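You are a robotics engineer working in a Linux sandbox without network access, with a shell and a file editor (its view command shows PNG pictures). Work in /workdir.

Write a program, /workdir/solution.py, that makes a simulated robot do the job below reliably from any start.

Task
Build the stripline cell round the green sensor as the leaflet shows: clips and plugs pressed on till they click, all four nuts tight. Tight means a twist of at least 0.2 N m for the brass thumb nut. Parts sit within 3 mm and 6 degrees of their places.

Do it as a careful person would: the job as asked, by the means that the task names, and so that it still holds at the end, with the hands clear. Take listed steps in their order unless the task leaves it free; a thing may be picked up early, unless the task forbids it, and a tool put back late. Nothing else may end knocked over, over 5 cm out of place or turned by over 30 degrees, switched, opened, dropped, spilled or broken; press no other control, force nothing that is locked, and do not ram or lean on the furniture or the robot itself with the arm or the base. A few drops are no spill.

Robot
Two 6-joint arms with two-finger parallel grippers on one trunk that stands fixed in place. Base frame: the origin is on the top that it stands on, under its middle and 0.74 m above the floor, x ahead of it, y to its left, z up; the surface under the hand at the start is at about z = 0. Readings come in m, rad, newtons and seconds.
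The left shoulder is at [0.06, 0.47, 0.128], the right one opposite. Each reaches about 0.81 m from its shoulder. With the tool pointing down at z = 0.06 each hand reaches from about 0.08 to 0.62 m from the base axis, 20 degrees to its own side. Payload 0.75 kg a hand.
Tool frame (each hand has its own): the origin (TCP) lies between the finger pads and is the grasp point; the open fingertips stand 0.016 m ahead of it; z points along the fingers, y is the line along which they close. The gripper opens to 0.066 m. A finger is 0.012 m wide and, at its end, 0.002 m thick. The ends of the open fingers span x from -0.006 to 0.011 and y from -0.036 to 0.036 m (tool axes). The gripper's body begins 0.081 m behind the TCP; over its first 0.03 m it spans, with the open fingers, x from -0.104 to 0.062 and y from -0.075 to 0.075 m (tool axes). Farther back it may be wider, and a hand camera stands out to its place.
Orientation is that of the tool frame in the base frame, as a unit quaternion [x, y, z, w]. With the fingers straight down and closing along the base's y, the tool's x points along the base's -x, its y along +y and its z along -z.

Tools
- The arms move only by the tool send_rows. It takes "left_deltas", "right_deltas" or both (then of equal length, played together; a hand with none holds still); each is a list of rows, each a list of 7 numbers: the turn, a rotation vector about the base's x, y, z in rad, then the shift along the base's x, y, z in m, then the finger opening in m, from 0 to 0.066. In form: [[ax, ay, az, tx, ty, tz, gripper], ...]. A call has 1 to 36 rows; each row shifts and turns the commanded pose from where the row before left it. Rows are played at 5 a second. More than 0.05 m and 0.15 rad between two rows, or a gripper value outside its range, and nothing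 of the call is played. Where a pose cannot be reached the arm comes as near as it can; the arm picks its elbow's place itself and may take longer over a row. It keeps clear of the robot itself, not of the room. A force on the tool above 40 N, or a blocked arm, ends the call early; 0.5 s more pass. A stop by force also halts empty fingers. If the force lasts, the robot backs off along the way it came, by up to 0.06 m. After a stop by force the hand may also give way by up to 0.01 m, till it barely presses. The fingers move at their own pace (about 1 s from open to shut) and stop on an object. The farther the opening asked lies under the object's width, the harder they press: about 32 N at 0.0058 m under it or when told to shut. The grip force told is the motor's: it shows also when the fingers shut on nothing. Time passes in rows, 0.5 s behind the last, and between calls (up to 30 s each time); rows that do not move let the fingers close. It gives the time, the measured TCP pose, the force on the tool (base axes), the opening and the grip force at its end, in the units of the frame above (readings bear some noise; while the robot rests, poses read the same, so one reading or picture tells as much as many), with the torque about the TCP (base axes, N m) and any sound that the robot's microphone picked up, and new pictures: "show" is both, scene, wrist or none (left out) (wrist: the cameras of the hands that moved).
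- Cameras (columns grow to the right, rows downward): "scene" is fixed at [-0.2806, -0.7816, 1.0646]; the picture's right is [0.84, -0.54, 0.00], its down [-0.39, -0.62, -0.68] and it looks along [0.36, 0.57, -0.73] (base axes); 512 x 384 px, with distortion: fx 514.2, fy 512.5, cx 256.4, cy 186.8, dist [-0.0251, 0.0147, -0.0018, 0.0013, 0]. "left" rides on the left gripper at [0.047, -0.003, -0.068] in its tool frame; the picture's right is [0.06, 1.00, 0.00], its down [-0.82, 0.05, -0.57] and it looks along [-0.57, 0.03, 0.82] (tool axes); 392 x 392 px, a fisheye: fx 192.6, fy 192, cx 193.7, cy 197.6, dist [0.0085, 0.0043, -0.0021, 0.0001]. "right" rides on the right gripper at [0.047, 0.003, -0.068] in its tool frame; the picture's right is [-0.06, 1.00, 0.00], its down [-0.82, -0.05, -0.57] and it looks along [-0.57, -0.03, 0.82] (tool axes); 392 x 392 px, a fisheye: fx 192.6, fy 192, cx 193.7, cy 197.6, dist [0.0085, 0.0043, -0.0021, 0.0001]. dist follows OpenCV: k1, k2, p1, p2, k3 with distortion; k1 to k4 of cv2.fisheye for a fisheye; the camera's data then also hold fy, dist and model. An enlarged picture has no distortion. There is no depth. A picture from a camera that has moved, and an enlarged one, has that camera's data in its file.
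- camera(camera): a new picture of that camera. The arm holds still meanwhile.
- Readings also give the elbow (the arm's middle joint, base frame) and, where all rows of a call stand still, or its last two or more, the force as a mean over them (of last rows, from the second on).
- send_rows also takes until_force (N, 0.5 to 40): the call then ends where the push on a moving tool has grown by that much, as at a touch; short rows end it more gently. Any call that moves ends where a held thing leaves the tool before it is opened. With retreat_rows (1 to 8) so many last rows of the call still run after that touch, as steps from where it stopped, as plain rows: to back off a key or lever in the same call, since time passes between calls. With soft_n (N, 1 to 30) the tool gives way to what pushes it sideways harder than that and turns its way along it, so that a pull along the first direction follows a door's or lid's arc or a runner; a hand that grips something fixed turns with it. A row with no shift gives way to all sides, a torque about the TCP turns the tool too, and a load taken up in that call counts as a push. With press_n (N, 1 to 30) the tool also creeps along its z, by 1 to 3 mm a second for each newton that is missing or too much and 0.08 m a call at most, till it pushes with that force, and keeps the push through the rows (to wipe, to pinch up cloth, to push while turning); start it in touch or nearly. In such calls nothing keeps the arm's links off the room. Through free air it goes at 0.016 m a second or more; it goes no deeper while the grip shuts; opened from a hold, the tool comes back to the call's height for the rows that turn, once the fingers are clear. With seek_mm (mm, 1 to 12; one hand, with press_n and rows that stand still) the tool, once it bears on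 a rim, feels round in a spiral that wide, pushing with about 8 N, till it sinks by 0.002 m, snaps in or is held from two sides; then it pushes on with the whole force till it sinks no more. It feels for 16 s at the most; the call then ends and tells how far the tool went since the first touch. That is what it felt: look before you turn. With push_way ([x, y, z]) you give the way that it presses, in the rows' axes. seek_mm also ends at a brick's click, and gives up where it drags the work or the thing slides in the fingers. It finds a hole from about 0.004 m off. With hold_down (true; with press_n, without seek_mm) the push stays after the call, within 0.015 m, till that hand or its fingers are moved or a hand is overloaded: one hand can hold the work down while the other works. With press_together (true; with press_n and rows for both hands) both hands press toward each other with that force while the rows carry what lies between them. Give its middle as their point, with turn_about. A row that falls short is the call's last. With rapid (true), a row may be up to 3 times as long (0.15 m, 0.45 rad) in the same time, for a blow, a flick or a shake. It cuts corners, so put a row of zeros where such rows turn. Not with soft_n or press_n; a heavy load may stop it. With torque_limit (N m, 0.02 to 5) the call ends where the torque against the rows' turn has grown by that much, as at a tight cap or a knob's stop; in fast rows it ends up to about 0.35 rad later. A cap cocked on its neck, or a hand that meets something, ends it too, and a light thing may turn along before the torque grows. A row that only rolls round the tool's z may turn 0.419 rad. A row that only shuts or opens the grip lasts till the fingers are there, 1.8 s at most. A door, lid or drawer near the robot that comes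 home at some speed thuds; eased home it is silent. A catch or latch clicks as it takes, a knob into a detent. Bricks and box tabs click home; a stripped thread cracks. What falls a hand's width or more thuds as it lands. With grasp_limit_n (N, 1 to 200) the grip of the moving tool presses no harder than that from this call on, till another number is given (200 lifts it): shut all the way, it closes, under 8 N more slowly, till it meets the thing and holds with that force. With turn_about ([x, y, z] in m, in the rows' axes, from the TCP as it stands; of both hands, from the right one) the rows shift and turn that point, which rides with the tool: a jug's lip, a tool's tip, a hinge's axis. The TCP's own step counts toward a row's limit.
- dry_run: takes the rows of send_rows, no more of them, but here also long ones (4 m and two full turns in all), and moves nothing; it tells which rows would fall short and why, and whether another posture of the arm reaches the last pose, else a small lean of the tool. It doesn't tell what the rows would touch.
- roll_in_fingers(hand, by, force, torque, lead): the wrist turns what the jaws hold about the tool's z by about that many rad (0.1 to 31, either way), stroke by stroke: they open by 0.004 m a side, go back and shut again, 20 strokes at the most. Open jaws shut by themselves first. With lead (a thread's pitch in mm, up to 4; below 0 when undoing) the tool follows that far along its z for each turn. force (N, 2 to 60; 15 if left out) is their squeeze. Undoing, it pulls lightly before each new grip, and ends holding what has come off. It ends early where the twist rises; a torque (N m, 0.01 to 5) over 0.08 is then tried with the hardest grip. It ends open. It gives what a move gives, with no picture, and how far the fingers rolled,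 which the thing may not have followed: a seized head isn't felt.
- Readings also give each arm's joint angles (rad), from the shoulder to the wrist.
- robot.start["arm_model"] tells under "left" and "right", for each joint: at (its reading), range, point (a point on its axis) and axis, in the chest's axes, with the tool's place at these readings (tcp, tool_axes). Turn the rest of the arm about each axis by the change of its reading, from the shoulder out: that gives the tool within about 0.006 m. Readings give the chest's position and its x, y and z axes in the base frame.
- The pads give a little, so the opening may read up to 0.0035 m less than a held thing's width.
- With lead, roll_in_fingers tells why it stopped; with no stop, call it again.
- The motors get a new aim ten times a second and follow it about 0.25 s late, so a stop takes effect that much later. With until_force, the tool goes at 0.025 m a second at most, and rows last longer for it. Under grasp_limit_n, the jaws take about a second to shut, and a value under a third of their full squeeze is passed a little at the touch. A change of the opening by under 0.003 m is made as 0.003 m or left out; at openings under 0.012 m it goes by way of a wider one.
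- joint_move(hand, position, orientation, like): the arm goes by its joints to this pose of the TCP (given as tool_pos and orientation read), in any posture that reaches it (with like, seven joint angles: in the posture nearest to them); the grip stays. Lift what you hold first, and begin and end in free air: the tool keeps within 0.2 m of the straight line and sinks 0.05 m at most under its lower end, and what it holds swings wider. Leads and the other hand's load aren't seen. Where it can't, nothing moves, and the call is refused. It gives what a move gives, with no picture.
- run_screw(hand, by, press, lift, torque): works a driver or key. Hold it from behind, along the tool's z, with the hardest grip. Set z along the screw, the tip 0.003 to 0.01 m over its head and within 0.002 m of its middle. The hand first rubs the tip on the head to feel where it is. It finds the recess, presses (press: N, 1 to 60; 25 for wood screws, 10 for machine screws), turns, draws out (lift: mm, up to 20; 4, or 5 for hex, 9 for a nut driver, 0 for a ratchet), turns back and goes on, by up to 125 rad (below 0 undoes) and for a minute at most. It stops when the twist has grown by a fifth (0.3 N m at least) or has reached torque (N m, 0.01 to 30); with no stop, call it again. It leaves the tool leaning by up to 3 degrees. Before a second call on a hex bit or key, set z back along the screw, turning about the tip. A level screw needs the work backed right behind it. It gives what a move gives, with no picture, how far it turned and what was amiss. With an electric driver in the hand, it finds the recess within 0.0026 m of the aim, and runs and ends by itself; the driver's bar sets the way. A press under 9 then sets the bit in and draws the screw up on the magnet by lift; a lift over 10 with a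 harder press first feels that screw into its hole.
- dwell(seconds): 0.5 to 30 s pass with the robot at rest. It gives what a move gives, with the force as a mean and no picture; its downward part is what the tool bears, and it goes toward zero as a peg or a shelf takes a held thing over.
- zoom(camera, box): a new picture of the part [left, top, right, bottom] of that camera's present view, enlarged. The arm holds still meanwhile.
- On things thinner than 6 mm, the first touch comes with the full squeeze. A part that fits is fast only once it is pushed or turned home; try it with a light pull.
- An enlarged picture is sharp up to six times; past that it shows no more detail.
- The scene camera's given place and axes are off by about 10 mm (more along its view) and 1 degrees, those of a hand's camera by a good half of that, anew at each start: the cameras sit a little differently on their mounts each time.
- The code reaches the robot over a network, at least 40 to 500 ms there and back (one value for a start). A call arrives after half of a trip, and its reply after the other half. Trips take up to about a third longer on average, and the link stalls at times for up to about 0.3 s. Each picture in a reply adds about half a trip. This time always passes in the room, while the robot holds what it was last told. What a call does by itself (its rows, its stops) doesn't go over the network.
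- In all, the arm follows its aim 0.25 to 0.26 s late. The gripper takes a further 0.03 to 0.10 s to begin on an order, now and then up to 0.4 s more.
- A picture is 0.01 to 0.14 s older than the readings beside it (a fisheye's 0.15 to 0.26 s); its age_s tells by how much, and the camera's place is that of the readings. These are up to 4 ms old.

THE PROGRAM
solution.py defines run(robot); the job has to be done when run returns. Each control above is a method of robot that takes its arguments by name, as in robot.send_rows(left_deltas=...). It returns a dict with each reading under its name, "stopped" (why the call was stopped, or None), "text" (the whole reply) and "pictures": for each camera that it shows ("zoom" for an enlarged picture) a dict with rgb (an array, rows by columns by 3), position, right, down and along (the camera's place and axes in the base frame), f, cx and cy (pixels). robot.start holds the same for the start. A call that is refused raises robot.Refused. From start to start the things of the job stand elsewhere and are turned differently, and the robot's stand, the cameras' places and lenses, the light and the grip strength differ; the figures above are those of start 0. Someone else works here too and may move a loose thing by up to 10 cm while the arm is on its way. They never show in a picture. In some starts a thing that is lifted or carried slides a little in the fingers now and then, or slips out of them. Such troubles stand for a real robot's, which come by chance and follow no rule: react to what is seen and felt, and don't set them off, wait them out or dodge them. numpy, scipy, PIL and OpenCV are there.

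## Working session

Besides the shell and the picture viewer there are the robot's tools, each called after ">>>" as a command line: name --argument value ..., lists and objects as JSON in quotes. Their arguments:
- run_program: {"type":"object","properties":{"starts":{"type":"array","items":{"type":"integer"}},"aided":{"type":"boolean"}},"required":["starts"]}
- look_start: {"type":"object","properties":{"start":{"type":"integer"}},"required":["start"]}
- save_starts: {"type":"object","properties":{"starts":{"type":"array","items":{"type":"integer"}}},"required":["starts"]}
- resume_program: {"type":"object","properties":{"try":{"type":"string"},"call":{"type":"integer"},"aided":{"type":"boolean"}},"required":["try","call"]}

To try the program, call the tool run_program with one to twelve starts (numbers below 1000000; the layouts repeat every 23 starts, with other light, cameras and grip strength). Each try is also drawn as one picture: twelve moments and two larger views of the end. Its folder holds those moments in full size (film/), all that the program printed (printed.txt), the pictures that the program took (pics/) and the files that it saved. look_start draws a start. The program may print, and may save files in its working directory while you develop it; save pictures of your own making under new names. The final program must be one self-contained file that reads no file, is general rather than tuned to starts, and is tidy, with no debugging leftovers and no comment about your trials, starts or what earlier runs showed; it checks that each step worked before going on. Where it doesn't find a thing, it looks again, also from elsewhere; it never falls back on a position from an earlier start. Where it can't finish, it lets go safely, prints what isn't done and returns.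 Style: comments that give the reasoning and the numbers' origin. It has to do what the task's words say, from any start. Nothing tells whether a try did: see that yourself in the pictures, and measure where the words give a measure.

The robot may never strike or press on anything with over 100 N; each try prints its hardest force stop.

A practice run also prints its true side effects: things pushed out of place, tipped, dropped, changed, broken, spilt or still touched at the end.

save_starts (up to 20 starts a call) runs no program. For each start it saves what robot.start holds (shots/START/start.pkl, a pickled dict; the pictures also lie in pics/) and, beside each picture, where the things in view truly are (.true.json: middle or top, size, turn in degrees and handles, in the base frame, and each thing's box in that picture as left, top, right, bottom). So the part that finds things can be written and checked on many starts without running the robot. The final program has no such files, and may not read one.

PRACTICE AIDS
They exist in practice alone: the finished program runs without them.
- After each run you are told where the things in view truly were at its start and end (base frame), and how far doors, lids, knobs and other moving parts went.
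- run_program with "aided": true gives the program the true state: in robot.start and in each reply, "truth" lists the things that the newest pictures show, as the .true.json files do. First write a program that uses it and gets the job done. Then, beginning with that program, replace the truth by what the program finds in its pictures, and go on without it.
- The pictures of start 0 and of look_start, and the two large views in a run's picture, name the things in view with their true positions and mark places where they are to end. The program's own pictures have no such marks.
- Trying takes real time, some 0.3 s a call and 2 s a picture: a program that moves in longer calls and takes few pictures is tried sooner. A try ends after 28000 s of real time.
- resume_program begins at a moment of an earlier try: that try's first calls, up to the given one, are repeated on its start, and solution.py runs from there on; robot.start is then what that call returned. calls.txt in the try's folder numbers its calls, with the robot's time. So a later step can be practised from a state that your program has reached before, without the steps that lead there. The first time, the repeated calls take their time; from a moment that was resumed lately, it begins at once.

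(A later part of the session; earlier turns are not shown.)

View /workdir/tmp/m.png

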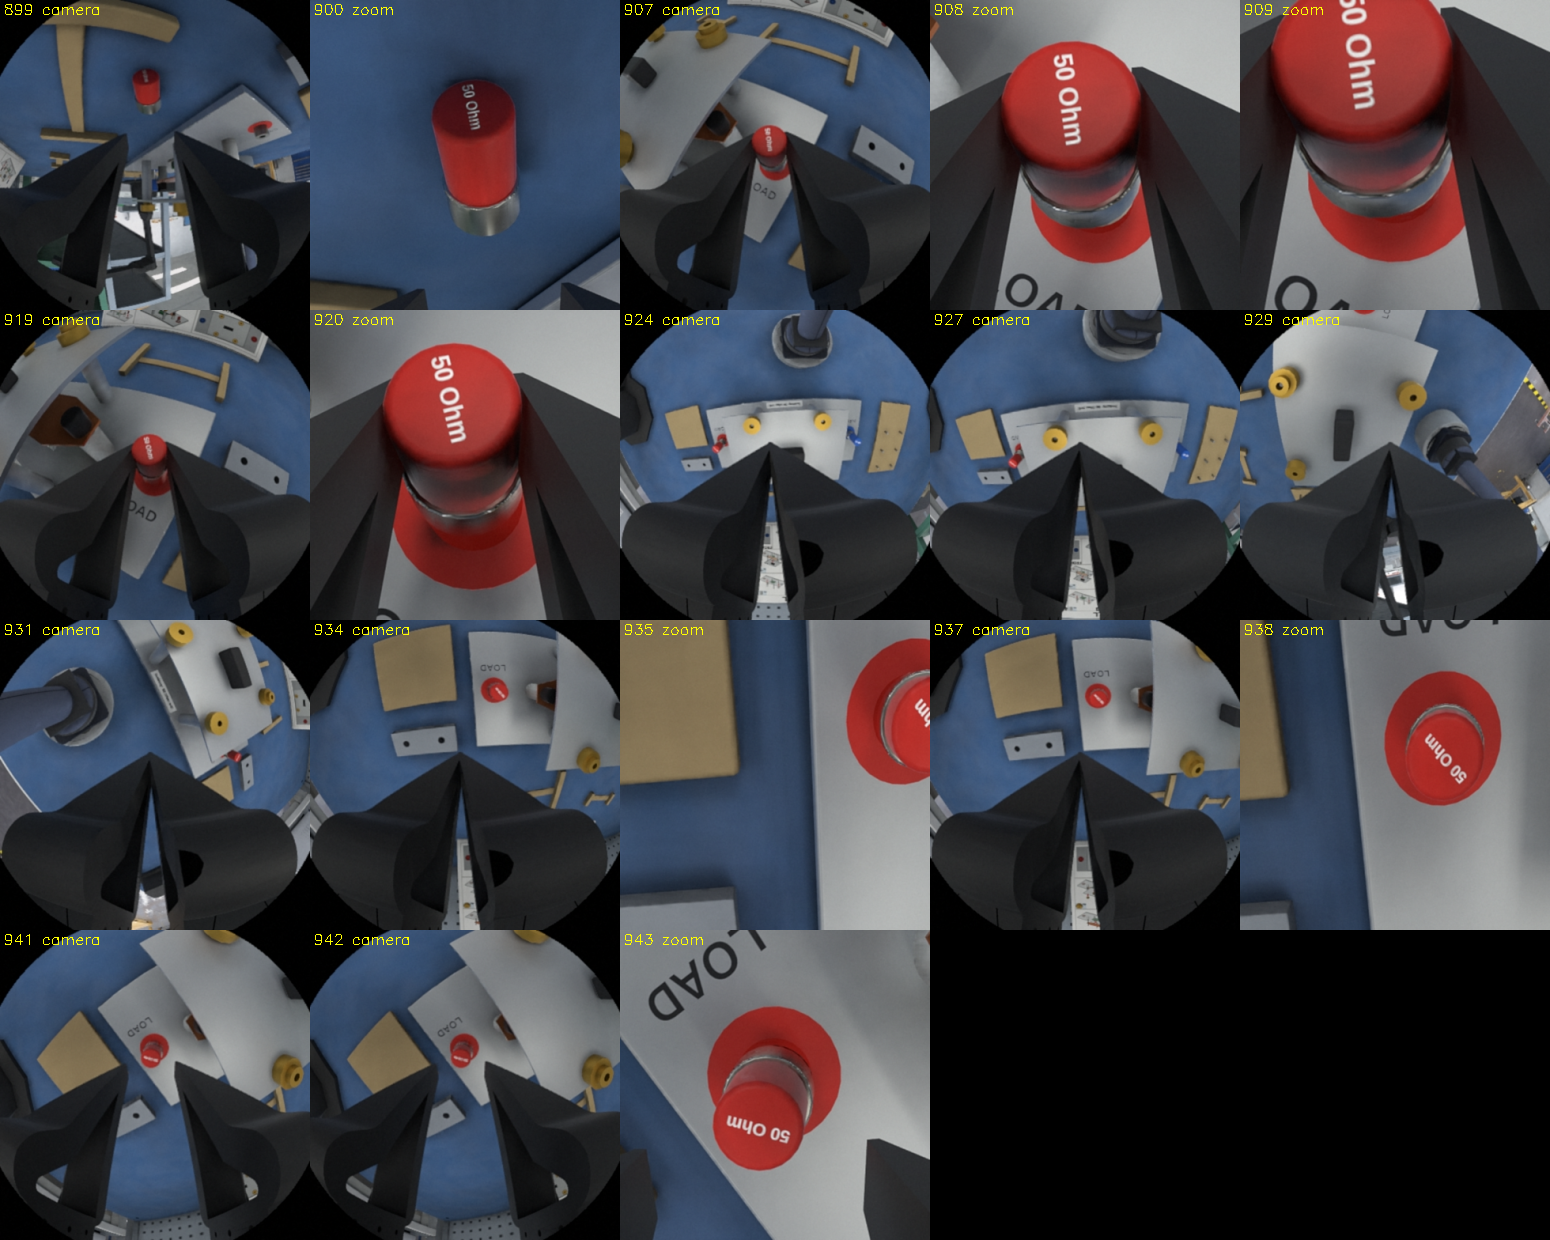

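```bash
cd /workdir && cat src/87_skills.py
```

```text
WRIST_END = 2.9                                          # the last joint turns 3.05 rad each way
RUN_DOWN = 12 * np.pi                                    # 6 mm from the thread's start to the roof, at 1 mm a turn
SWEEP_GAP = 8 * MM                                       # how far behind a part the fingertips come down to push it
ROOF_TOP = PLATE_TOP + NUT.seats[0][2, 3]


class Fitter(Worker):
    """Taking parts up and putting them on."""
    earlier_clicks = 0                                   # how many had been heard when the last part was put on

    @property
    def clicked(self):
        return sum(arm.clicks for arm in self.arms) > self.earlier_clicks

    def direct_plan(self, part, relief, ways):
        """The best way to bring the part straight to a seat that is still open, or None."""
        kind, plans = part.kind, []
        for seat in self.bench.open_seats(kind):
            goals = self.plate.pose @ seat @ (SPINS if kind.round else HALF_TURNS)
            plans.append(best_plan(ways, goals, relief, kind.entry + 0.03))
        return cheapest(plans)

    def relay_plan(self, part, relief, ways):
        """The best way to set the part down elsewhere, to be taken anew by the other hand or from another side."""
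        plans = []
        for stops in itertools.islice(self.bench.free_places(part.kind, relief), 14):
            for stop in stops:
                plan = best_plan(ways, stop.pose @ spins_of(stop), relief, 0.04)
                if plan:
                    onward = self.direct_plan(stop, relief, ways_to_take(self.arms, stop, relief))
                    # A part that stands on its head may have to be laid down and then turned round as well.
                    plan.cost += onward.cost if onward else 20 + norm(stop.middle - self.plate.at) - stop.pose[2, 2]
                    plan.direct = False
                    plans.append(plan)
            if sum(plan.cost < 6 for plan in plans) > 3:
                break
        return cheapest(plans)

    def plan(self, part, aside=False, holder=None):
        """How to go on with this part, loose or in the `holder`'s fingers; with `aside`, not to its seat."""
        relief = self.bench.relief([] if holder else [part])
        if holder:
            ways = [Plan(0, holder, part, frame(), inverse(part.pose), None)]
        else:
            ways = ways_to_take(self.arms, part, relief)
        direct = None if aside else self.direct_plan(part, relief, ways)
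        if direct and direct.cost < 4:
            return direct
        relay = self.relay_plan(part, relief, ways)
        if holder and not relay:                         # it may have slid in so far that the fingertips land first
            relay = self.relay_plan(part, Relief(relief.heights - 8 * MM, []), ways)
        return direct if direct and (not relay or direct.cost < relay.cost + 0.5) else relay

    def sweep_plan(self, part):
        """How the shut fingertips can move a part that no grip gets round to a place where one does, or None.

        They push it from behind, or drag it by its top where they have no room there. Where no other place would help,
        they drag it by its front edge to tip it over: best across its thinnest way, and onto its proper face.
        """
        relief, plans = self.bench.relief([part]), []
        level = unit(part.pose[:3, np.abs(part.pose[2, :3]).argmin()] * [1, 1, 0])      # one of its own axes
        for way, length in itertools.product(SPINS[::2, :3, :3] @ level, (0.018, 0.036, 0.054)):
            steps = np.outer(np.linspace(0, length, 5), way)
            stops = shifted(part.pose, steps)
            points = apply(stops, part.kind.points)
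            blocked = (relief.top(points) > points[..., 2] + 5 * MM).mean(1)      # what it touches seems to overlap it
            if blocked.max() > blocked[0] + 0.04:
                continue
            onward = ways_to_take(self.arms, part.moved(stops[-1]), relief)
            depth = -((part.corners - part.middle) @ way).min()
            spot = part.middle - way * (depth + SWEEP_GAP)
            spot[2] = max(relief.top(spot + steps, 6 * MM).max() + 1.5 * MM, part.bottom + 5 * MM)
            drag = not onward or spot[2] > part.top - 2 * MM
            if drag:
                spot = part.middle + way * (0 if onward else depth - 3 * MM)
                spot[2] = height_at(spot[None], [part])[0] + 4 * MM
                if np.isinf(spot[2]):                    # aslant to its faces, that spot lies beside it
                    continue
            outlook = onward[0].cost + 20 * length if onward else 10 + 500 * depth + way @ part.pose[:3, 2] - length
            poses = fingertips_at(spot, (0, -20, 20, -40, 40))
            for arm in self.arms:
                costs = np.max([pose_costs(arm, shifted(poses, step), relief, 0, 0.04) for step in steps[::2]], 0)
                if np.isfinite(costs.min()):
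                    plan = Plan(costs.min() + outlook + 3 * drag, arm, part, frame(), frame(), stops[-1])
                    plan.grip, plan.drag = inverse(plan.start) @ poses[costs.argmin()], drag
                    plans.append(plan)
        return cheapest(plans)

    def confirm(self, arm, part):
        """The part just put on its seat, as it is now seen. One view may deceive, so doubt calls for more."""
        seen = self.examine(arm, part)
        if seen and seen.trust > 0.4 and seen.sits_at(part.pose):
            return seen
        return self.bench.borne_out(self.look_round(part.middle), part, 0.35) or seen

    def approach(self, plan, replan):
        """Hover over the part till a close look bears the plan out; gives the plan as it then stands."""
        def alike(a, b, shift, turn):
            return norm(gap(a, b)[:3]) < shift and norm(gap(a, b)[3:]) < turn

        for looks in range(4):
            arm, hover = plan.arm, shifted(plan.pick, Z * 0.045)      # from there it shows beyond the fingertips
            arm.grip = opening_for(plan.part.kind)
            self.travel(arm, hover)
            seen = self.examine(arm, plan.part)
            self.bench.replace(plan.part, seen)
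            if not seen:
                arm.shunned.append(plan.pick)            # or it shows badly from here
                raise Trouble(f"the {plan.part.kind.name} is no longer where it was")
            if looks > 1 and alike(seen.pose, plan.part.pose, 5 * MM, 12 * DEG):
                plan.part = seen                         # two plans that are as good as each other may take turns
                return plan
            before, plan = plan, replan(seen)
            if not plan:
                raise Trouble(f"the {seen.kind.name} lies where it can't be taken")
            if plan.arm is arm and alike(plan.pick, before.pick, 15 * MM, 25 * DEG):
                return plan
        raise Trouble(f"the {seen.kind.name} looks different from each side")

    def come_down(self, arm, part, pick):
        """Lower the fingers past the part's top to this pose."""
        if norm(gap(pick, arm.pose)[[0, 1, 3, 4, 5]] * [1, 1, 0.05, 0.05, 0.05]) > 4 * MM:
            arm.line(shifted(pick, Z * 0.04))
        landing = max(part.top - tip_height(pick), 0)    # how far above the pick a finger could land on the part
        arm.reach(shifted(pick, Z * (landing + 5 * MM)), 2 * MM, 3 * MM)
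        # The arm is soft: if a finger does land, 12 mm more of the way press with only some 12 N.
        depth = min(landing, 12 * MM)
        if arm.line(shifted(pick, Z * (landing - depth)), 0.01, True) > 3 * MM + 0.45 * depth:
            raise Trouble(f"a finger landed on the {part.kind.name}")
        arm.reach(pick, 1.6 * MM, 1.5 * MM)
        if norm((arm.pose - pick)[:3, 3]) > 7 * MM:
            raise Trouble(f"the fingers can't get down at the {part.kind.name}")

    def grip(self, arm, part, pick):
        """Come down round the part and shut the fingers on it."""
        self.come_down(arm, part, pick)
        if part.kind is STRIP and tip_height(pick) > part.middle[2] - 4 * MM:      # it lies flat: touch down beside it
            arm.line(shifted(pick, Z * -4 * MM), 4 * MM, True)
            arm.bear(3)
        arm.set_grip(0)
        if not arm.feels(part.kind):
            raise Trouble(f"the fingers did not get the {part.kind.name}")

    def take(self, plan):
        arm, part = plan.arm, plan.part
        relief, least = self.bench.relief([part]), opening_for(part.kind)
        arm.grip = min((min(least + 8 * MM, OPEN), least),      # wider, if that costs no room
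                       key=lambda opening: pose_costs(arm, plan.pick[None], relief, opening, 0.04)[0])
        self.bench.replace(part, None)                   # if it is missed, it has to be looked for anew
        with arm.trying(plan.pick):
            self.grip(arm, part, plan.pick)
        arm.held = part.moved(squared(inverse(arm.pose) @ plan.start))
        if part.kind is PILLAR and part.rest is UPRIGHT and part.bottom > 4 * MM:
            self.bench.pegs.append(Body(PEG, flat(*part.at)))
        arm.line(shifted(arm.pose, Z * 0.04), 0.01)

    def sweep(self, plan):
        """Come down behind the part, or on it, with shut fingers, and move it to the plan's goal."""
        arm, way = plan.arm, (plan.goal - plan.part.pose)[:3, 3]
        arm.set_grip(0)
        with arm.trying(plan.pick):
            self.come_down(arm, plan.part, plan.pick)
            if plan.drag:
                arm.line(shifted(plan.pick, Z * -6 * MM), 4 * MM, True)
                arm.bear(3, way)
            else:
                for step in np.linspace(0, way + unit(way) * (SWEEP_GAP - 4 * MM), 7)[1:]:
                    arm.line(shifted(plan.pick, step), 4 * MM, True)
                    if -arm.force @ unit(way) > 12:      # more than friction reads as: it would push other things along
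                        break
        arm.bear(0)
        self.lift(arm)

    def check_hold(self, arm, view):
        """Measure how the part sits in the fingers."""
        def fit(swung, shift, tilt, reach):              # how far it may be off in the pads' plane (mm, degrees, mm)
            start = held.moved(view.tool @ frame(about(Y, swung * DEG), PAD) @ frame(p=-PAD) @ held.pose)
            prior = certainty(np.array([shift, 0.3, shift]) * MM, np.array([0.5, tilt, 0.5]) * DEG)
            part, _, trust = fit_body(views, start, behind, axes @ prior @ axes.T, reach * MM, rough=0.15 * MM)
            part.trust = trust * colours_agree(views, part, [])
            return part

        held = arm.held.moved(squared(arm.held.pose))
        bounds = apply(view.tool, held.middle) + 1.1 * held.radius * AROUND
        views = [view if held.kind.large else arm.zoom(view, bounds)]
        axes, behind = np.kron(np.eye(2), view.tool[:3, :3]), self.bench.bodies()
        # It is as it was, unless the picture clearly shows that it has turned or slid.
        kept, *slid = fit(0, 1.5, 1, 2), fit(0, 4, 10, 3), fit(0, 6, 10, 8)
        best = max(kept, *slid, key=lambda part: part.trust + 0.015 * (part is kept))
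        if best.trust < 0.55:                            # a fit doesn't find its way across more than about 20 degrees
            swung = [fit(angle, 4, 10, 4) for angle in (-50, -25, 25, 50)]
            best = max(best, *swung, key=lambda part: part.trust + 0.08 * (part is best))
        arm.held = best.moved(inverse(view.tool) @ best.pose)
        if norm(gap(arm.held.pose, held.pose)[3:]) > 15 * DEG:      # the hand may have no room to lean that far
            raise Trouble(f"the {held.kind.name} has turned in the fingers")

    def take_aim(self, arm, pose, spot):
        """Go to this pose, and trim the arm's model till it agrees with the plate, above all round this spot of it."""
        hides = arm.held.kind is ROOF                    # only from 0.16 m aside does the camera see past it
        view = hides and self.look_from(arm, shifted(pose, self.plate.pose[:3, :3] @ [0.16, 0.1 * arm.sign, 0]))
        if view:
            self.follow_plate(arm, view)
        self.travel(arm, pose)
        view = arm.look()
        self.check_hold(arm, view)
        if hides:
            return
        self.follow_plate(arm, view)
        prior = certainty([1.5 * MM] * 3, [0.007] * 3)
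        info, _ = fit_camera(view, self.bench.cell, arm.load(view.tool), prior, 3)
        arm.trim = view.tool @ inverse(arm.bent.pose(view.q))
        # The parts that are on have about 0.5 mm of play, so only the plate's own pins and studs count close up.
        prior = np.linalg.inv(np.linalg.inv(prior + info) + np.diag(np.square([0.7 * MM, 0.7 * MM, 0, 0, 0, 0])))
        view = arm.zoom(view, apply(self.plate.pose, spot) + 0.025 * AROUND)
        fit_camera(view, [self.plate], arm.load(view.tool) + self.bench.built, prior, 12)
        arm.trim = view.tool @ inverse(arm.bent.pose(view.q))

    def on_plate(self, pose):
        return inverse(self.plate.pose) @ pose

    def insert(self, arm, seat):
        """Bring the held part down onto its seat (in the plate's frame); gives False if it doesn't find the way on."""
        kind, self.earlier_clicks = arm.held.kind, sum(arm.clicks for arm in self.arms)

        def above(height, aside=np.zeros(2)):
            return shifted(self.plate.pose @ seat, np.r_[aside, height]) @ inverse(arm.held.pose)

        def offset():
            return (arm.pose @ arm.held.pose - self.plate.pose @ seat)[:3, 3]

        # The chamfers catch a part that comes within about 1.2 mm. Where a light tap finds it blocked, the true
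        # place is not that near, and the next tap goes to where it then most likely is.
        places = np.mgrid[-16:17, -16:17].transpose(1, 2, 0) * 0.25 * MM
        odds = (1 + np.square(places / MM).sum(-1) / 3) ** -3
        # Heights read about 1.5 mm high, and a plug's pin goes in by only 3.8 mm before it has to be pressed.
        rim, inside = kind.entry, kind.entry - (0.5 if kind in PLUGS else 3) * MM
        for attempt in range(9):
            if attempt % 3 == 0 or not kind.large:       # a small part that is blocked turns in the fingers
                self.take_aim(arm, above(kind.entry + 0.03), seat[:3, 3] + Z * kind.entry)
            aim = places.reshape(-1, 2)[ndimage.gaussian_filter(odds, 3).argmax()]
            arm.reach(above(rim + 5 * MM, aim), 1.5 * MM, 3.5 * MM)
            start = offset()
            arm.line(above(rim - 2.5 * MM, aim), 4 * MM, True)
            if kind is SENSOR:                           # rubbed across its nest it tips in; rubbed along, it drops in
                self.rub(arm, above(0), 3 * MM)
                if offset()[2] > 1.2 * MM:
                    self.rub(arm, above(0), 4 * MM)
            for _ in range(2):
                if offset()[2] > inside:
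                    arm.bear(7)
            if offset()[2] < inside:
                break
            for tried in (start, offset()):
                odds *= 1 - 0.6 * np.exp(-np.square((places - tried[:2]) / (1.2 * MM)).sum(-1))
            rim = np.clip(offset()[2], kind.entry, kind.entry + 4 * MM)
            arm.line(above(rim + 0.012, aim))
        else:
            arm.shunned.append(above(0))
            return False
        # Down in stages, lest a jam be pushed hard. A part jams while it is not far on, or is pushed sideways.
        nudges = [0 * X, X, -X, Y, -Y]
        while offset()[2] > kind.proud + 1.5 * MM and kind not in PLUGS and nudges:
            height = offset()[2]
            stage = 0.012 if height > kind.entry - 0.02 else 0.026
            arm.line(above(max(height - stage, kind.proud - 2 * MM), offset()[:2]), 7 * MM, True)
            if offset()[2] < kind.proud + 3.5 * MM:
                break
            if offset()[2] > height - 2.5 * MM:
                arm.bear(9, nudges.pop(0) * 1.5 * MM)
        if offset()[2] > kind.proud + 0.012:
            raise Trouble(f"the {kind.name} sticks half way")
        if kind is ROOF:                                 # it can hang on its studs, 3 mm short of the pillars
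            self.rub(arm, arm.pose, 2 * MM)
        if kind in PUSH_FITS:
            self.press(arm)
        return True

    def press(self, arm):
        for force in (17, 29):                           # push fits take up to 25 N; the robot stops at 40 N
            if not self.clicked:
                arm.bear(force)

    def rub(self, arm, pose, reach):
        """Push lightly, and slide the tool to both sides of this pose: across the plate, along it, and back."""
        for way in (X, -X, Y, -Y, 0 * X):
            arm.bear(7, (self.plate.pose[:3, :3] @ way * reach + (pose - arm.pose)[:3, 3]) * [1, 1, 0])

    def set_down(self, arm, goal):
        """Put the held part on the bench. Its height is known to 3 mm, so the arm aims that much lower."""
        self.travel(arm, shifted(goal, Z * 0.035) @ inverse(arm.held.pose))
        self.check_hold(arm, arm.look())
        pose = goal @ inverse(arm.held.pose)
        tips = apply(pose, hand_points(arm.width)[0])[:, 2].min()
        for height in (5 * MM, -3 * MM):
            arm.line(shifted(pose, Z * (height - min(tips, 0))), 8 * MM, True)
        arm.bear(4)

    def let_go(self, arm, opening):
        arm.bear(5 if arm.held and arm.held.kind in PUSH_FITS else 0)      # the least pull may undo a push fit
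        arm.held, arm.trim = None, frame()
        arm.set_grip(opening)
        self.lift(arm)

    def lift(self, arm):
        """Rise by 40 mm. A command that lay deep in what was touched may need a second move to get there."""
        above = shifted(arm.pose, Z * 0.04)
        if arm.line(above) < -0.015:
            arm.line(above)

    def hand_for(self, poses, opening, but=()):
        """The arm, and the one of these tool poses, that suit each other best."""
        relief = self.bench.relief(but)
        costs = np.array([pose_costs(arm, poses, relief, opening, 0.04) for arm in self.arms])
        if np.isinf(costs.min()):
            raise Trouble("neither hand can get there")
        side, best = np.unravel_index(costs.argmin(), costs.shape)
        return self.arms[side], poses[best]

    def hover(self, arm, pose, part):
        """Go over a tool pose at a part that is built in; gives that pose as a close look at the part corrects it."""
        self.travel(arm, shifted(pose, Z * 0.04))
        arm.settle_aim()
        own = inverse(part.pose) @ pose
        self.follow_plate(arm, arm.look())
        seen = self.examine(arm, part)
        if seen and seen.sits_at(part.pose):
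            return shifted(part.pose @ own, (seen.middle - part.middle) * [1, 1, 0])
        if part.turned > np.pi or part.kind is ROOF:     # it can't have left its thread, or its four studs
            return part.pose @ own
        self.bench.built.remove(part)
        self.bench.replace(part, seen)
        raise Trouble(f"the {part.kind.name} is not on its seat")

    def press_home(self, part):
        """Press on the part's top with the shut fingertips; in a grip it would slide from about 22 N on."""
        poses = fingertips_at(np.r_[part.at[:2], part.top], (0, -10, 10))
        arm, pose = self.hand_for(poses, opening_for(part.kind), [part])
        arm.grip = opening_for(part.kind)
        pose = self.hover(arm, pose, part)
        arm.set_grip(0)
        arm.reach(shifted(pose, Z * 6 * MM), 1.5 * MM, 3 * MM)
        arm.line(shifted(pose, Z * -2 * MM), 4 * MM, True)
        self.press(arm)
        arm.bear(0)
        self.lift(arm)
        if not self.clicked:
            arm.shunned.append(pose)
            raise Trouble(f"the {part.kind.name} does not click")

    def shake_roof(self, roof):
        """Take the roof by its handle, and rub it down onto the pillars."""
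        arm, pose = self.hand_for(roof.pose @ HALF_TURNS @ grip_on(ROOF, 0), opening_for(ROOF), [roof])
        arm.grip = opening_for(ROOF)
        self.grip(arm, roof, self.hover(arm, pose, roof))
        self.rub(arm, arm.pose, 2 * MM)
        self.let_go(arm, opening_for(ROOF))

    def grip_nut(self, nut, wrist):
        """Grip a nut on its stud with the wrist at this angle; gives the arm, and what its friction reads as twist."""
        # The nut has to be on the tool's axis, and the fingertips 5.5 mm over the roof in the end. As the nut runs
        # down between them, it draws them along by 0.4 of its way.
        spot = np.r_[nut.at[:2], ROOF_TOP + 5.5 * MM + 0.4 * (nut.at[2] - ROOF_TOP) + FINGER[0][0, 2]]
        arm, pose = self.hand_for(frame(p=spot) @ SPINS @ frame(INVERTED), opening_for(NUT), [nut])
        pose = pose @ frame(about(Z, wrist - arm.bent.solve(pose)[5] * arm.chain.senses[5]))
        pose = pose @ frame(p=-0.8 * MM * X)             # the pads' middle is a little off that axis
        arm.grip, idle = opening_for(NUT), []
        pose = self.hover(arm, pose, nut)
        for _ in range(4):
            arm.roll(0.02)
            idle.append(arm.twist)
        self.grip(arm, nut, pose)
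        return arm, np.mean(idle[1:])

    def turn_nut(self, arm, nut, angle, **options):
        """Turn the gripped nut on, with a new grip first if the wrist has no room; gives False if it blocked."""
        if arm.wrist + angle > WRIST_END + 0.05:
            arm.set_grip(opening_for(NUT))
            arm.roll(-WRIST_END - arm.wrist)
            arm.set_grip(0)
        if not arm.feels(NUT):
            raise Trouble("the nut has left the fingers")
        start = arm.wrist
        free = arm.roll(angle, **options)
        nut.turned += arm.wrist - start
        nut.pose = flat(*nut.at[:2], ROOF_TOP + NUT.proud * max(1 - nut.turned / RUN_DOWN, 0))
        return free

    def screw(self, nut):
        """Run the nut down and tighten it."""
        arm, idle = self.grip_nut(nut, -WRIST_END)
        free, snug = True, nut.turned > RUN_DOWN - 3
        while free and nut.turned < RUN_DOWN - 3:
            first = nut.turned < 1                       # the thread takes only under a light push
            if first:
                arm.bear(4)
            stroke = min(2 * WRIST_END, RUN_DOWN - 2.5 - nut.turned)
            free = self.turn_nut(arm, nut, stroke, torque_limit=0.2) and arm.twist - idle < 0.2
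            if first:
                arm.bear(0)
        # On its seat the nut's twist grows by 0.7 N m for each rad. A reading scatters by 0.025 N m, so the last two
        # count. From about 0.35 N m on the pads ride over the nut's corners, so they are not turned on for long.
        twists, strained, wary = [0, 0], 0, 14 if snug else 4
        while min(twists[-2:]) < 0.27 and strained < 16 and len(twists) < 110:
            strained = strained + 1 if max(twists[-2:]) > 0.12 else 0
            self.turn_nut(arm, nut, 0.04 if strained or len(twists) < wary else 0.2)
            twists.append(arm.twist - idle)
        self.let_go(arm, opening_for(NUT))
        if np.minimum(twists[1:], twists[:-1]).max() < 0.22:      # the 0.2 N m that are asked for, and that scatter
            nut.turned = min(nut.turned, RUN_DOWN - 4)
            raise Trouble("a nut does not get tight")

    def loosen(self, nut):
        """Back the nut off by nearly a turn."""
        arm, _ = self.grip_nut(nut, WRIST_END)
        self.turn_nut(arm, nut, -2 * WRIST_END)
        self.let_go(arm, opening_for(NUT))
```

```bash
cd /workdir && cat src/90_run.py
```

```text
class Builder(Fitter):
    """The leaflet's steps, each tried anew while there is hope."""

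    def __init__(self, robot):
        super().__init__(robot)
        self.troubles = (Trouble, robot.Refused)
        self.done = []

    @property
    def holder(self):
        return next((arm for arm in self.arms if arm.held), None)

    def persist(self, step, *arguments, tries=5):
        """Do a step; after a trouble, get the hands free of the work and begin it again."""
        for attempt in range(tries):
            try:
                return step(*arguments)
            except self.troubles as trouble:
                print(f"Trouble: {trouble}")
                self.recover()
                if attempt == tries - 1:
                    raise

    def recover(self):
        for arm in self.arms:
            if arm in self.parked:
                continue
            with contextlib.suppress(*self.troubles):
                arm.bear(0)
                if arm.held and not arm.feels(arm.held.kind):
                    arm.held, self.last_spot = None, arm.pose[:3, 3]
                if not arm.held and arm.grip < arm.width - 2 * MM:      # shut on something that it isn't to carry
                    arm.set_grip(min(arm.width + 0.01, OPEN))
                if arm.pose[2, 3] < 0.16:
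                    self.lift(arm)

    def dislodge(self, part):
        """Push a part out from where no grip gets round it. Whether or not that works, it is looked for anew."""
        plan = self.sweep_plan(part)
        if plan:
            plan = self.approach(plan, self.sweep_plan)
            self.sweep(plan)
            part = plan.part
        self.last_spot = part.middle
        self.bench.replace(part, None)

    def fetch(self, kind, aside):
        """Take up a part of this kind; gives the plan for it."""
        def replan(part):
            return self.plan(part, aside)
        plan = cheapest(map(replan, self.bench.lying(kind)))
        if not plan:
            self.dislodge(self.bench.lying(kind)[0])
            raise Trouble(f"the {kind.name} lay where it couldn't be taken")
        plan = self.approach(plan, replan)
        self.take(plan)
        return plan

    def locate(self, kind):
        """See to it that a part of this kind is in hand, or that it is known where they all are."""
        if not self.holder and self.bench.missing(kind):
            self.hunt(kind, self.last_spot)

    def move(self, kind, aside=False):
        """Bring a part of this kind a stage on: onto its seat, or to a place from where that can be done."""
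        plan = self.plan(self.holder.held, aside, self.holder) if self.holder else self.fetch(kind, aside)
        if not plan:
            raise Trouble(f"the {kind.name} can't be put anywhere as it is held")
        if plan.direct:
            seat = self.on_plate(plan.goal)
            if not self.insert(plan.arm, seat):          # a new grip may do better
                return self.move(kind, aside=True)
            part = self.bench.seated(kind, seat)
        else:
            self.set_down(plan.arm, plan.goal)
            part = Part(kind, plan.goal)
        self.bench.loose.append(part)
        self.let_go(plan.arm, opening_for(kind))
        if plan.direct and not self.clicked:
            self.bench.replace(part, self.confirm(plan.arm, part))

    def fit(self, kind):
        """Put one part of this kind on its seat, by way of the bench where no hand can do it in one go."""
        for _ in range(6):
            self.locate(kind)
            if self.bench.adopt(kind):
                return
            self.move(kind)
        raise Trouble(f"no way was found to bring the {kind.name} to its seat")

    def uncover_strip(self):
        """The roof may have slid onto the strip, and may hide it."""
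        under, strips = Relief.of(self.bench.lying(ROOF)), self.bench.lying(STRIP)
        if self.holder or not strips or under.top(apply(strips[0].pose, STRIP.points), 2 * MM).any():
            self.locate(ROOF)
            self.move(ROOF, aside=True)

    def build(self):
        self.persist(self.take_stock, tries=2)
        for kind in STEPS:
            if kind is STRIP:
                self.persist(self.uncover_strip)
            for count in range(len(kind.seats)):
                self.persist(self.fill, kind, count + 1, tries=10)
            if kind is NUT:
                self.tighten_nuts()
            self.done.append(kind)

    def fill(self, kind, count):
        """See to it that this many parts of a kind are on their seats, and have clicked where they should."""
        while len(self.bench.on_seats(kind)) < count:
            self.fit(kind)
        if kind in PUSH_FITS and not self.clicked:
            self.press_home(self.bench.on_seats(kind)[-1])

    def tighten_next(self):
        """Tighten the nut that has the farthest to go; gives False if none is left."""
        self.fill(NUT, len(NUT.seats))
        nuts = self.bench.on_seats(NUT)
        nut = min(nuts, key=lambda nut: (nut.tight, nut.turned))
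        if nut.tight:
            return False
        before = nut.turned
        self.screw(nut)
        if nut.turned - before > 1:                      # it may have drawn the roof away from under the others
            for other in nuts:
                other.tight = False
        nut.tight = nut.turned > RUN_DOWN - 5
        if not nut.tight:                                # blocked nearly 1 mm early or more: the roof hangs on a stud
            for other in nuts:
                if other.turned:
                    self.loosen(other)
            self.shake_roof(*self.bench.on_seats(ROOF))
        return True

    def tighten_nuts(self):
        """Go round the nuts till each has been found tight after the last one that gave."""
        if all(self.persist(self.tighten_next) for _ in range(20)):
            raise Trouble("the nuts keep coming loose")

    def clear_off(self):
        """Put down what is still held, and take the hands away."""
        for arm in self.arms:
            with contextlib.suppress(*self.troubles):
                if arm.held:
                    self.persist(self.move, arm.held.kind, True, tries=2)
            with contextlib.suppress(*self.troubles):
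                self.persist(self.park, arm, tries=2)


def run(robot):
    builder = Builder(robot)
    try:
        builder.build()
        print("The cell is built.")
    except builder.troubles:
        print("Not done:", ", ".join(kind.name for kind in STEPS if kind not in builder.done))
    builder.clear_off()
```

```bash
cd /workdir && cat src/60_arm.py
```

```text
# ---------------------------------------------------------------------------------------------
# Moving an arm and looking with it

OPEN = 0.066
CHEST = np.array([0, 0, 0.128])                          # level with the shoulders


class Trouble(Exception):
    """A step went wrong in a way that a new look and a new try may put right."""


def pointing(yaw, lean=np.zeros(3)):
    """Tool axes with the fingers down, turned about the vertical, then by the rotation vector `lean`."""
    return turn(lean) @ about(Z, yaw) @ about(Y, np.pi)


class Arm:
    # Friction lets each joint rest this far to either side of its command (measured by small reversals).
    PLAY = np.array([4, 12, 7, 2, 1.5, 4]) * 0.001
    SAG = np.array([0, 0.04, 0.03, 0, 0.02, 0])          # rad that a joint hangs under its command, per metre of lever
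    STIFFNESS = np.array([43, 265, 227, 78, 37, 10])     # N m per rad off its command, from the readings under load
    # The robot keeps a hand off that arm's foot. As fitted to what dry_run tells, these points of the hand stay
    # this far from a point 28 mm over the middle of the foot.
    GUARDS = np.array([(1, 32, 6, 124), (1, -32, 6, 124), (-5, 30, -77, 164), (-5, -30, -77, 164),
                       (-67, 0, -96, 141), (60, 0, -89, 114)]) * MM

    def __init__(self, robot, side):
        self.robot, self.side = robot, side
        self.sign = 1 if side == "left" else -1
        self.chain = Chain(robot.start["arm_model"][side], CHEST)
        self.bent = Bent(self.chain)
        self.trim = frame()                              # what the last look found the model to be off by, here
        self.grip = OPEN
        self.held = None                                 # the part in the fingers, with its pose in the tool frame
        self.shunned = []                                # tool poses at which something went wrong
        self.clicks = 0
        self.note(robot.start)
        self.aim = self.q - self.sag(self.q)             # the robot's command, in joint angles
        self.pull = self.q                               # where that would bring them, but for friction or a touch
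        first = robot.start["pictures"][side]
        self.gains = Picture(first).balance()
        self.told_mount = inverse(self.chain.pose(self.q)) @ told_pose(first)
        self.mount = fit_mount(Picture(first, self.gains), self.told_mount, self.width)

    def note(self, reply):
        def read(name):
            return reply[f"{self.side}_{name}"]
        tool = frame(Rotation.from_quat(read("orientation")).as_matrix(), read("tool_pos"))
        self.q = self.chain.refine(np.array(read("joint angles"))[JOINTS], 0.0005, tool)      # read to 1 mrad
        self.width, self.force = read("gripper_width"), np.array(read("wrist_force"))
        self.twist = -(read("wrist_torque") @ tool[:3, 2])      # against a turn about the tool's z
        heard = " ".join(re.findall("heard:.*", reply["text"]))
        self.clicks += heard.count("snap") + heard.count("click") - heard.count("pop")      # a pop: it came off again
        return reply

    @property
    def pose(self):
        return self.trim @ self.bent.pose(self.q)

    @contextlib.contextmanager
    def trying(self, pose):
        """If the work at this tool pose runs into trouble, shun that pose from then on."""
        try:
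            yield
        except Trouble:
            self.shunned.append(pose)
            raise

    def load(self, tool):
        """What the fingers hold, as it stands with the tool at this pose."""
        return [self.held.moved(tool @ self.held.pose)] if self.held else []

    def sag(self, q):
        return self.SAG * self.chain.levers(q)

    def solve(self, T):
        return self.bent.solve(inverse(self.trim) @ T)

    def foot_room(self, q):
        """How far the hand is from where the robot would hold it back (m)."""
        guards = apply(self.chain.pose(q), self.GUARDS[:, :3]) - np.r_[self.chain.shoulder[:2], 28 * MM]
        return (norm(guards, axis=-1) - self.GUARDS[:, 3]).min(-1)

    def room(self, q):
        """How far a posture is from what the arm can't or mustn't do (rad; below 0: beyond)."""
        room = np.minimum(self.chain.room(q), self.foot_room(q) / 0.03)
        if self.side == "left":
            # A shelf stands just beside this arm's foot. When the upper arm, 0.3 m long and 0.04 m thick,
            # leans back, it has to stay over that foot.
            outward = (0.02 - 0.3 * np.sin(q[..., 1])) * np.sin(q[..., 0])
            room = np.minimum(room, (0.065 - outward) / 0.1)
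        return room

    def link_points(self, q):
        """Points along the middle of the forearm and the wrist."""
        elbow, wrist, tool = self.chain.links(q)
        palm = tool[..., :3, 3] - 0.14 * tool[..., :3, 2]
        return np.stack([elbow + s * (wrist - elbow) for s in np.linspace(0, 1, 9)] + [(wrist + palm) / 2, palm], -2)

    def send(self, rows, **options):
        rows = [[*map(float, np.r_[row[3:], row[:3]]), float(self.grip)] for row in rows]
        reply = self.note(self.robot.send_rows(**{f"{self.side}_deltas": rows}, **options))
        if reply["stopped"]:                             # the robot then takes its measured pose for the command
            self.aim, self.pull = self.q, self.q + self.sag(self.q)
        return reply

    def command(self, joints, rest, touching):
        """Pull the joints toward these angles, a row for each, and let `rest` more rows pass.

        In free air, a joint that ends a little farther than its play from there only shows an error of the model.
        When `touching` something, that distance is pressure, and the next move has to give it back.
        """
        aims = self.aim + (joints - self.pull) - (self.sag(joints) - self.sag(self.pull))
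        poses, rows = self.chain.pose(np.vstack([self.aim, aims])), []
        for row in list(gap(poses[1:], poses[:-1])) + [np.zeros(6)] * rest:
            pieces = int(max(norm(row[:3]) / 0.048, norm(row[3:]) / 0.145)) + 1      # a row's limits: 0.05 and 0.15
            rows += [row / pieces] * pieces
        for i in range(0, len(rows), 36):
            stopped = self.send(rows[i:i + 36])["stopped"]
            if stopped:
                raise Trouble(f"the {self.side} arm stopped: {stopped}")
        self.aim, self.pull = aims[-1], joints[-1] if touching else self.within_play(joints[-1])
        if not touching and np.abs(self.pull - joints[-1]).max() > 0.03:      # held back, by the robot or by a thing
            self.settle_aim()

    def within_play(self, q):
        return np.clip(q, self.q - self.PLAY, self.q + self.PLAY)

    @property
    def wrist(self):
        """How far the last joint is turned about the tool's z."""
        return self.q[5] * self.chain.senses[5]

    def roll(self, angle, **options):
        """Turn the last joint alone, about the tool's z; gives False if a stop cut that short."""
        axis = self.chain.pose(self.aim)[:3, 2]
        n = int(abs(angle) / 0.41) + 1                   # a row that only rolls may turn 0.419 rad
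        if self.send([np.r_[0, 0, 0, axis * angle / n]] * n, **options)["stopped"]:
            return False
        step = np.eye(6)[5] * self.chain.senses[5] * angle
        self.aim, self.pull = self.aim + step, self.pull + step
        return True

    def settle_aim(self):
        """Command outright the pose that keeps the arm where it is; a stop or a short move leaves that in doubt."""
        self.aim = self.q - self.sag(self.q)
        T = self.chain.pose(self.aim)
        with contextlib.suppress(self.robot.Refused):
            self.note(self.robot.joint_move(hand=self.side, position=T[:3, 3].tolist(),
                                            orientation=Rotation.from_matrix(T[:3, :3]).as_quat().tolist(),
                                            like=np.insert(self.aim, 2, 0).tolist()))
        self.pull = self.within_play(self.aim + self.sag(self.q))

    def follow(self, path, rest=1, touching=False):
        """Pass through these joint angles, and take up the play of each joint that turns back."""
        lag, ahead, commands = self.within_play(self.pull) - self.q, self.q, []
        for q in path:
            moves = np.abs(q - ahead) > 0.0006           # about the readings' own error
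            lag = np.where(moves, self.PLAY * np.sign(q - ahead), lag)
            ahead = np.where(moves, q, ahead)
            commands.append(q + lag)
        self.command(np.array(commands), rest, touching)

    def bear(self, force, slide=np.zeros(3)):
        """Push straight down with this force (N) on what the tool touches, and slide on it; with none, just ease off.

        A command that merely lies deeper would also push sideways, by a fifth of the force or more. So each
        joint is set off by just what its own share of the load takes, with 0.4 for the sliding friction.
        """
        _, J = derivative(lambda q: self.chain.pose(q)[:3, 3], self.q)
        load = force * (0.4 * unit(slide) - Z) @ J
        offset = load / self.STIFFNESS + self.solve(shifted(self.pose, slide)) - self.solve(self.pose)
        goal = self.q + offset + np.clip(offset, -self.PLAY, self.PLAY)
        rows = 2 + int(force / 6 + norm(slide) / MM)
        self.command(np.linspace(self.pull, goal, rows + 1)[1:], 2 if force else 0, True)

    def line(self, T, step=0.02, touching=False):
        """Go straight to T, by `step` a row; gives how far the tool ends above T."""
        start = self.pose
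        way = gap(T, start)
        n = int(np.ceil(max(norm(way[:3]) / step, norm(way[3:]) / 0.1, 1)))
        self.follow(self.solve(nudged(start, np.outer(np.arange(1, n + 1) / n, way))), 1, touching)
        return self.pose[2, 3] - T[2, 3]

    def reach(self, T, aside, upright, step=0.01):
        """Go to T, and correct till the tool is this near to it. Any move scatters by about 0.8 mm each way."""
        for _ in range(3):
            miss = (T - self.pose)[:3, 3]
            if abs(miss[2]) < upright and norm(miss[:2]) < aside:
                break
            self.line(T, step)

    def set_grip(self, opening):
        self.grip = opening
        self.send([np.zeros(6)])

    def feels(self, kind):
        """Whether the shut fingers are as far apart as this kind is wide; their pads give by about 1.3 mm."""
        return abs(self.width + 1.3 * MM - kind.width) < 3.5 * MM

    def joint_path(self, corners):
        """Joint angles along straight stretches between the corners, in rows of 35 mm and 0.11 rad at most."""
        path = []
        for a, b in zip(corners, corners[1:]):
            fine = np.linspace(a, b, 9)
            poses = self.chain.pose(fine)
            steps = gap(poses[1:], poses[:-1])
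            n = 8 * max(norm(steps[:, :3], axis=1).max() / 0.035, norm(steps[:, 3:], axis=1).max() / 0.11)
            path += list(np.linspace(a, b, int(n) + 2)[1:])

    def view(self, data):
        """The joints creep a little after a move; the camera's place tells where they have got to."""
        self.q = self.chain.refine(self.q, 0.01, told_pose(data) @ inverse(self.told_mount))
        return View(data, self)

    def look(self):
        return self.view(self.robot.camera(camera=self.side)["pictures"][self.side])

    def zoom(self, view, points):
        """An enlarged picture of the region round these points."""
        uv = view.project(points)
        middle = (uv.min(0) + uv.max(0)) / 2
        half = np.clip(0.5 * np.ptp(uv, axis=0).max() + 4, 33, 120)   # more than six times shows nothing new
        middle = np.clip(middle, half, view.size - half)
        region = [int(round(v)) for v in np.r_[middle - half, middle + half]]
        return self.view(self.robot.zoom(camera=self.side, box=region)["pictures"]["zoom"])

    def gaze(self, target, distance, R):
        """The tool pose with axes R that has the target well in view, above the fingers in the picture."""
        eye = target - distance * (R @ unit([-0.15, 0, 1]))
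        return frame(R, eye - R @ self.mount[:3, 3])
```

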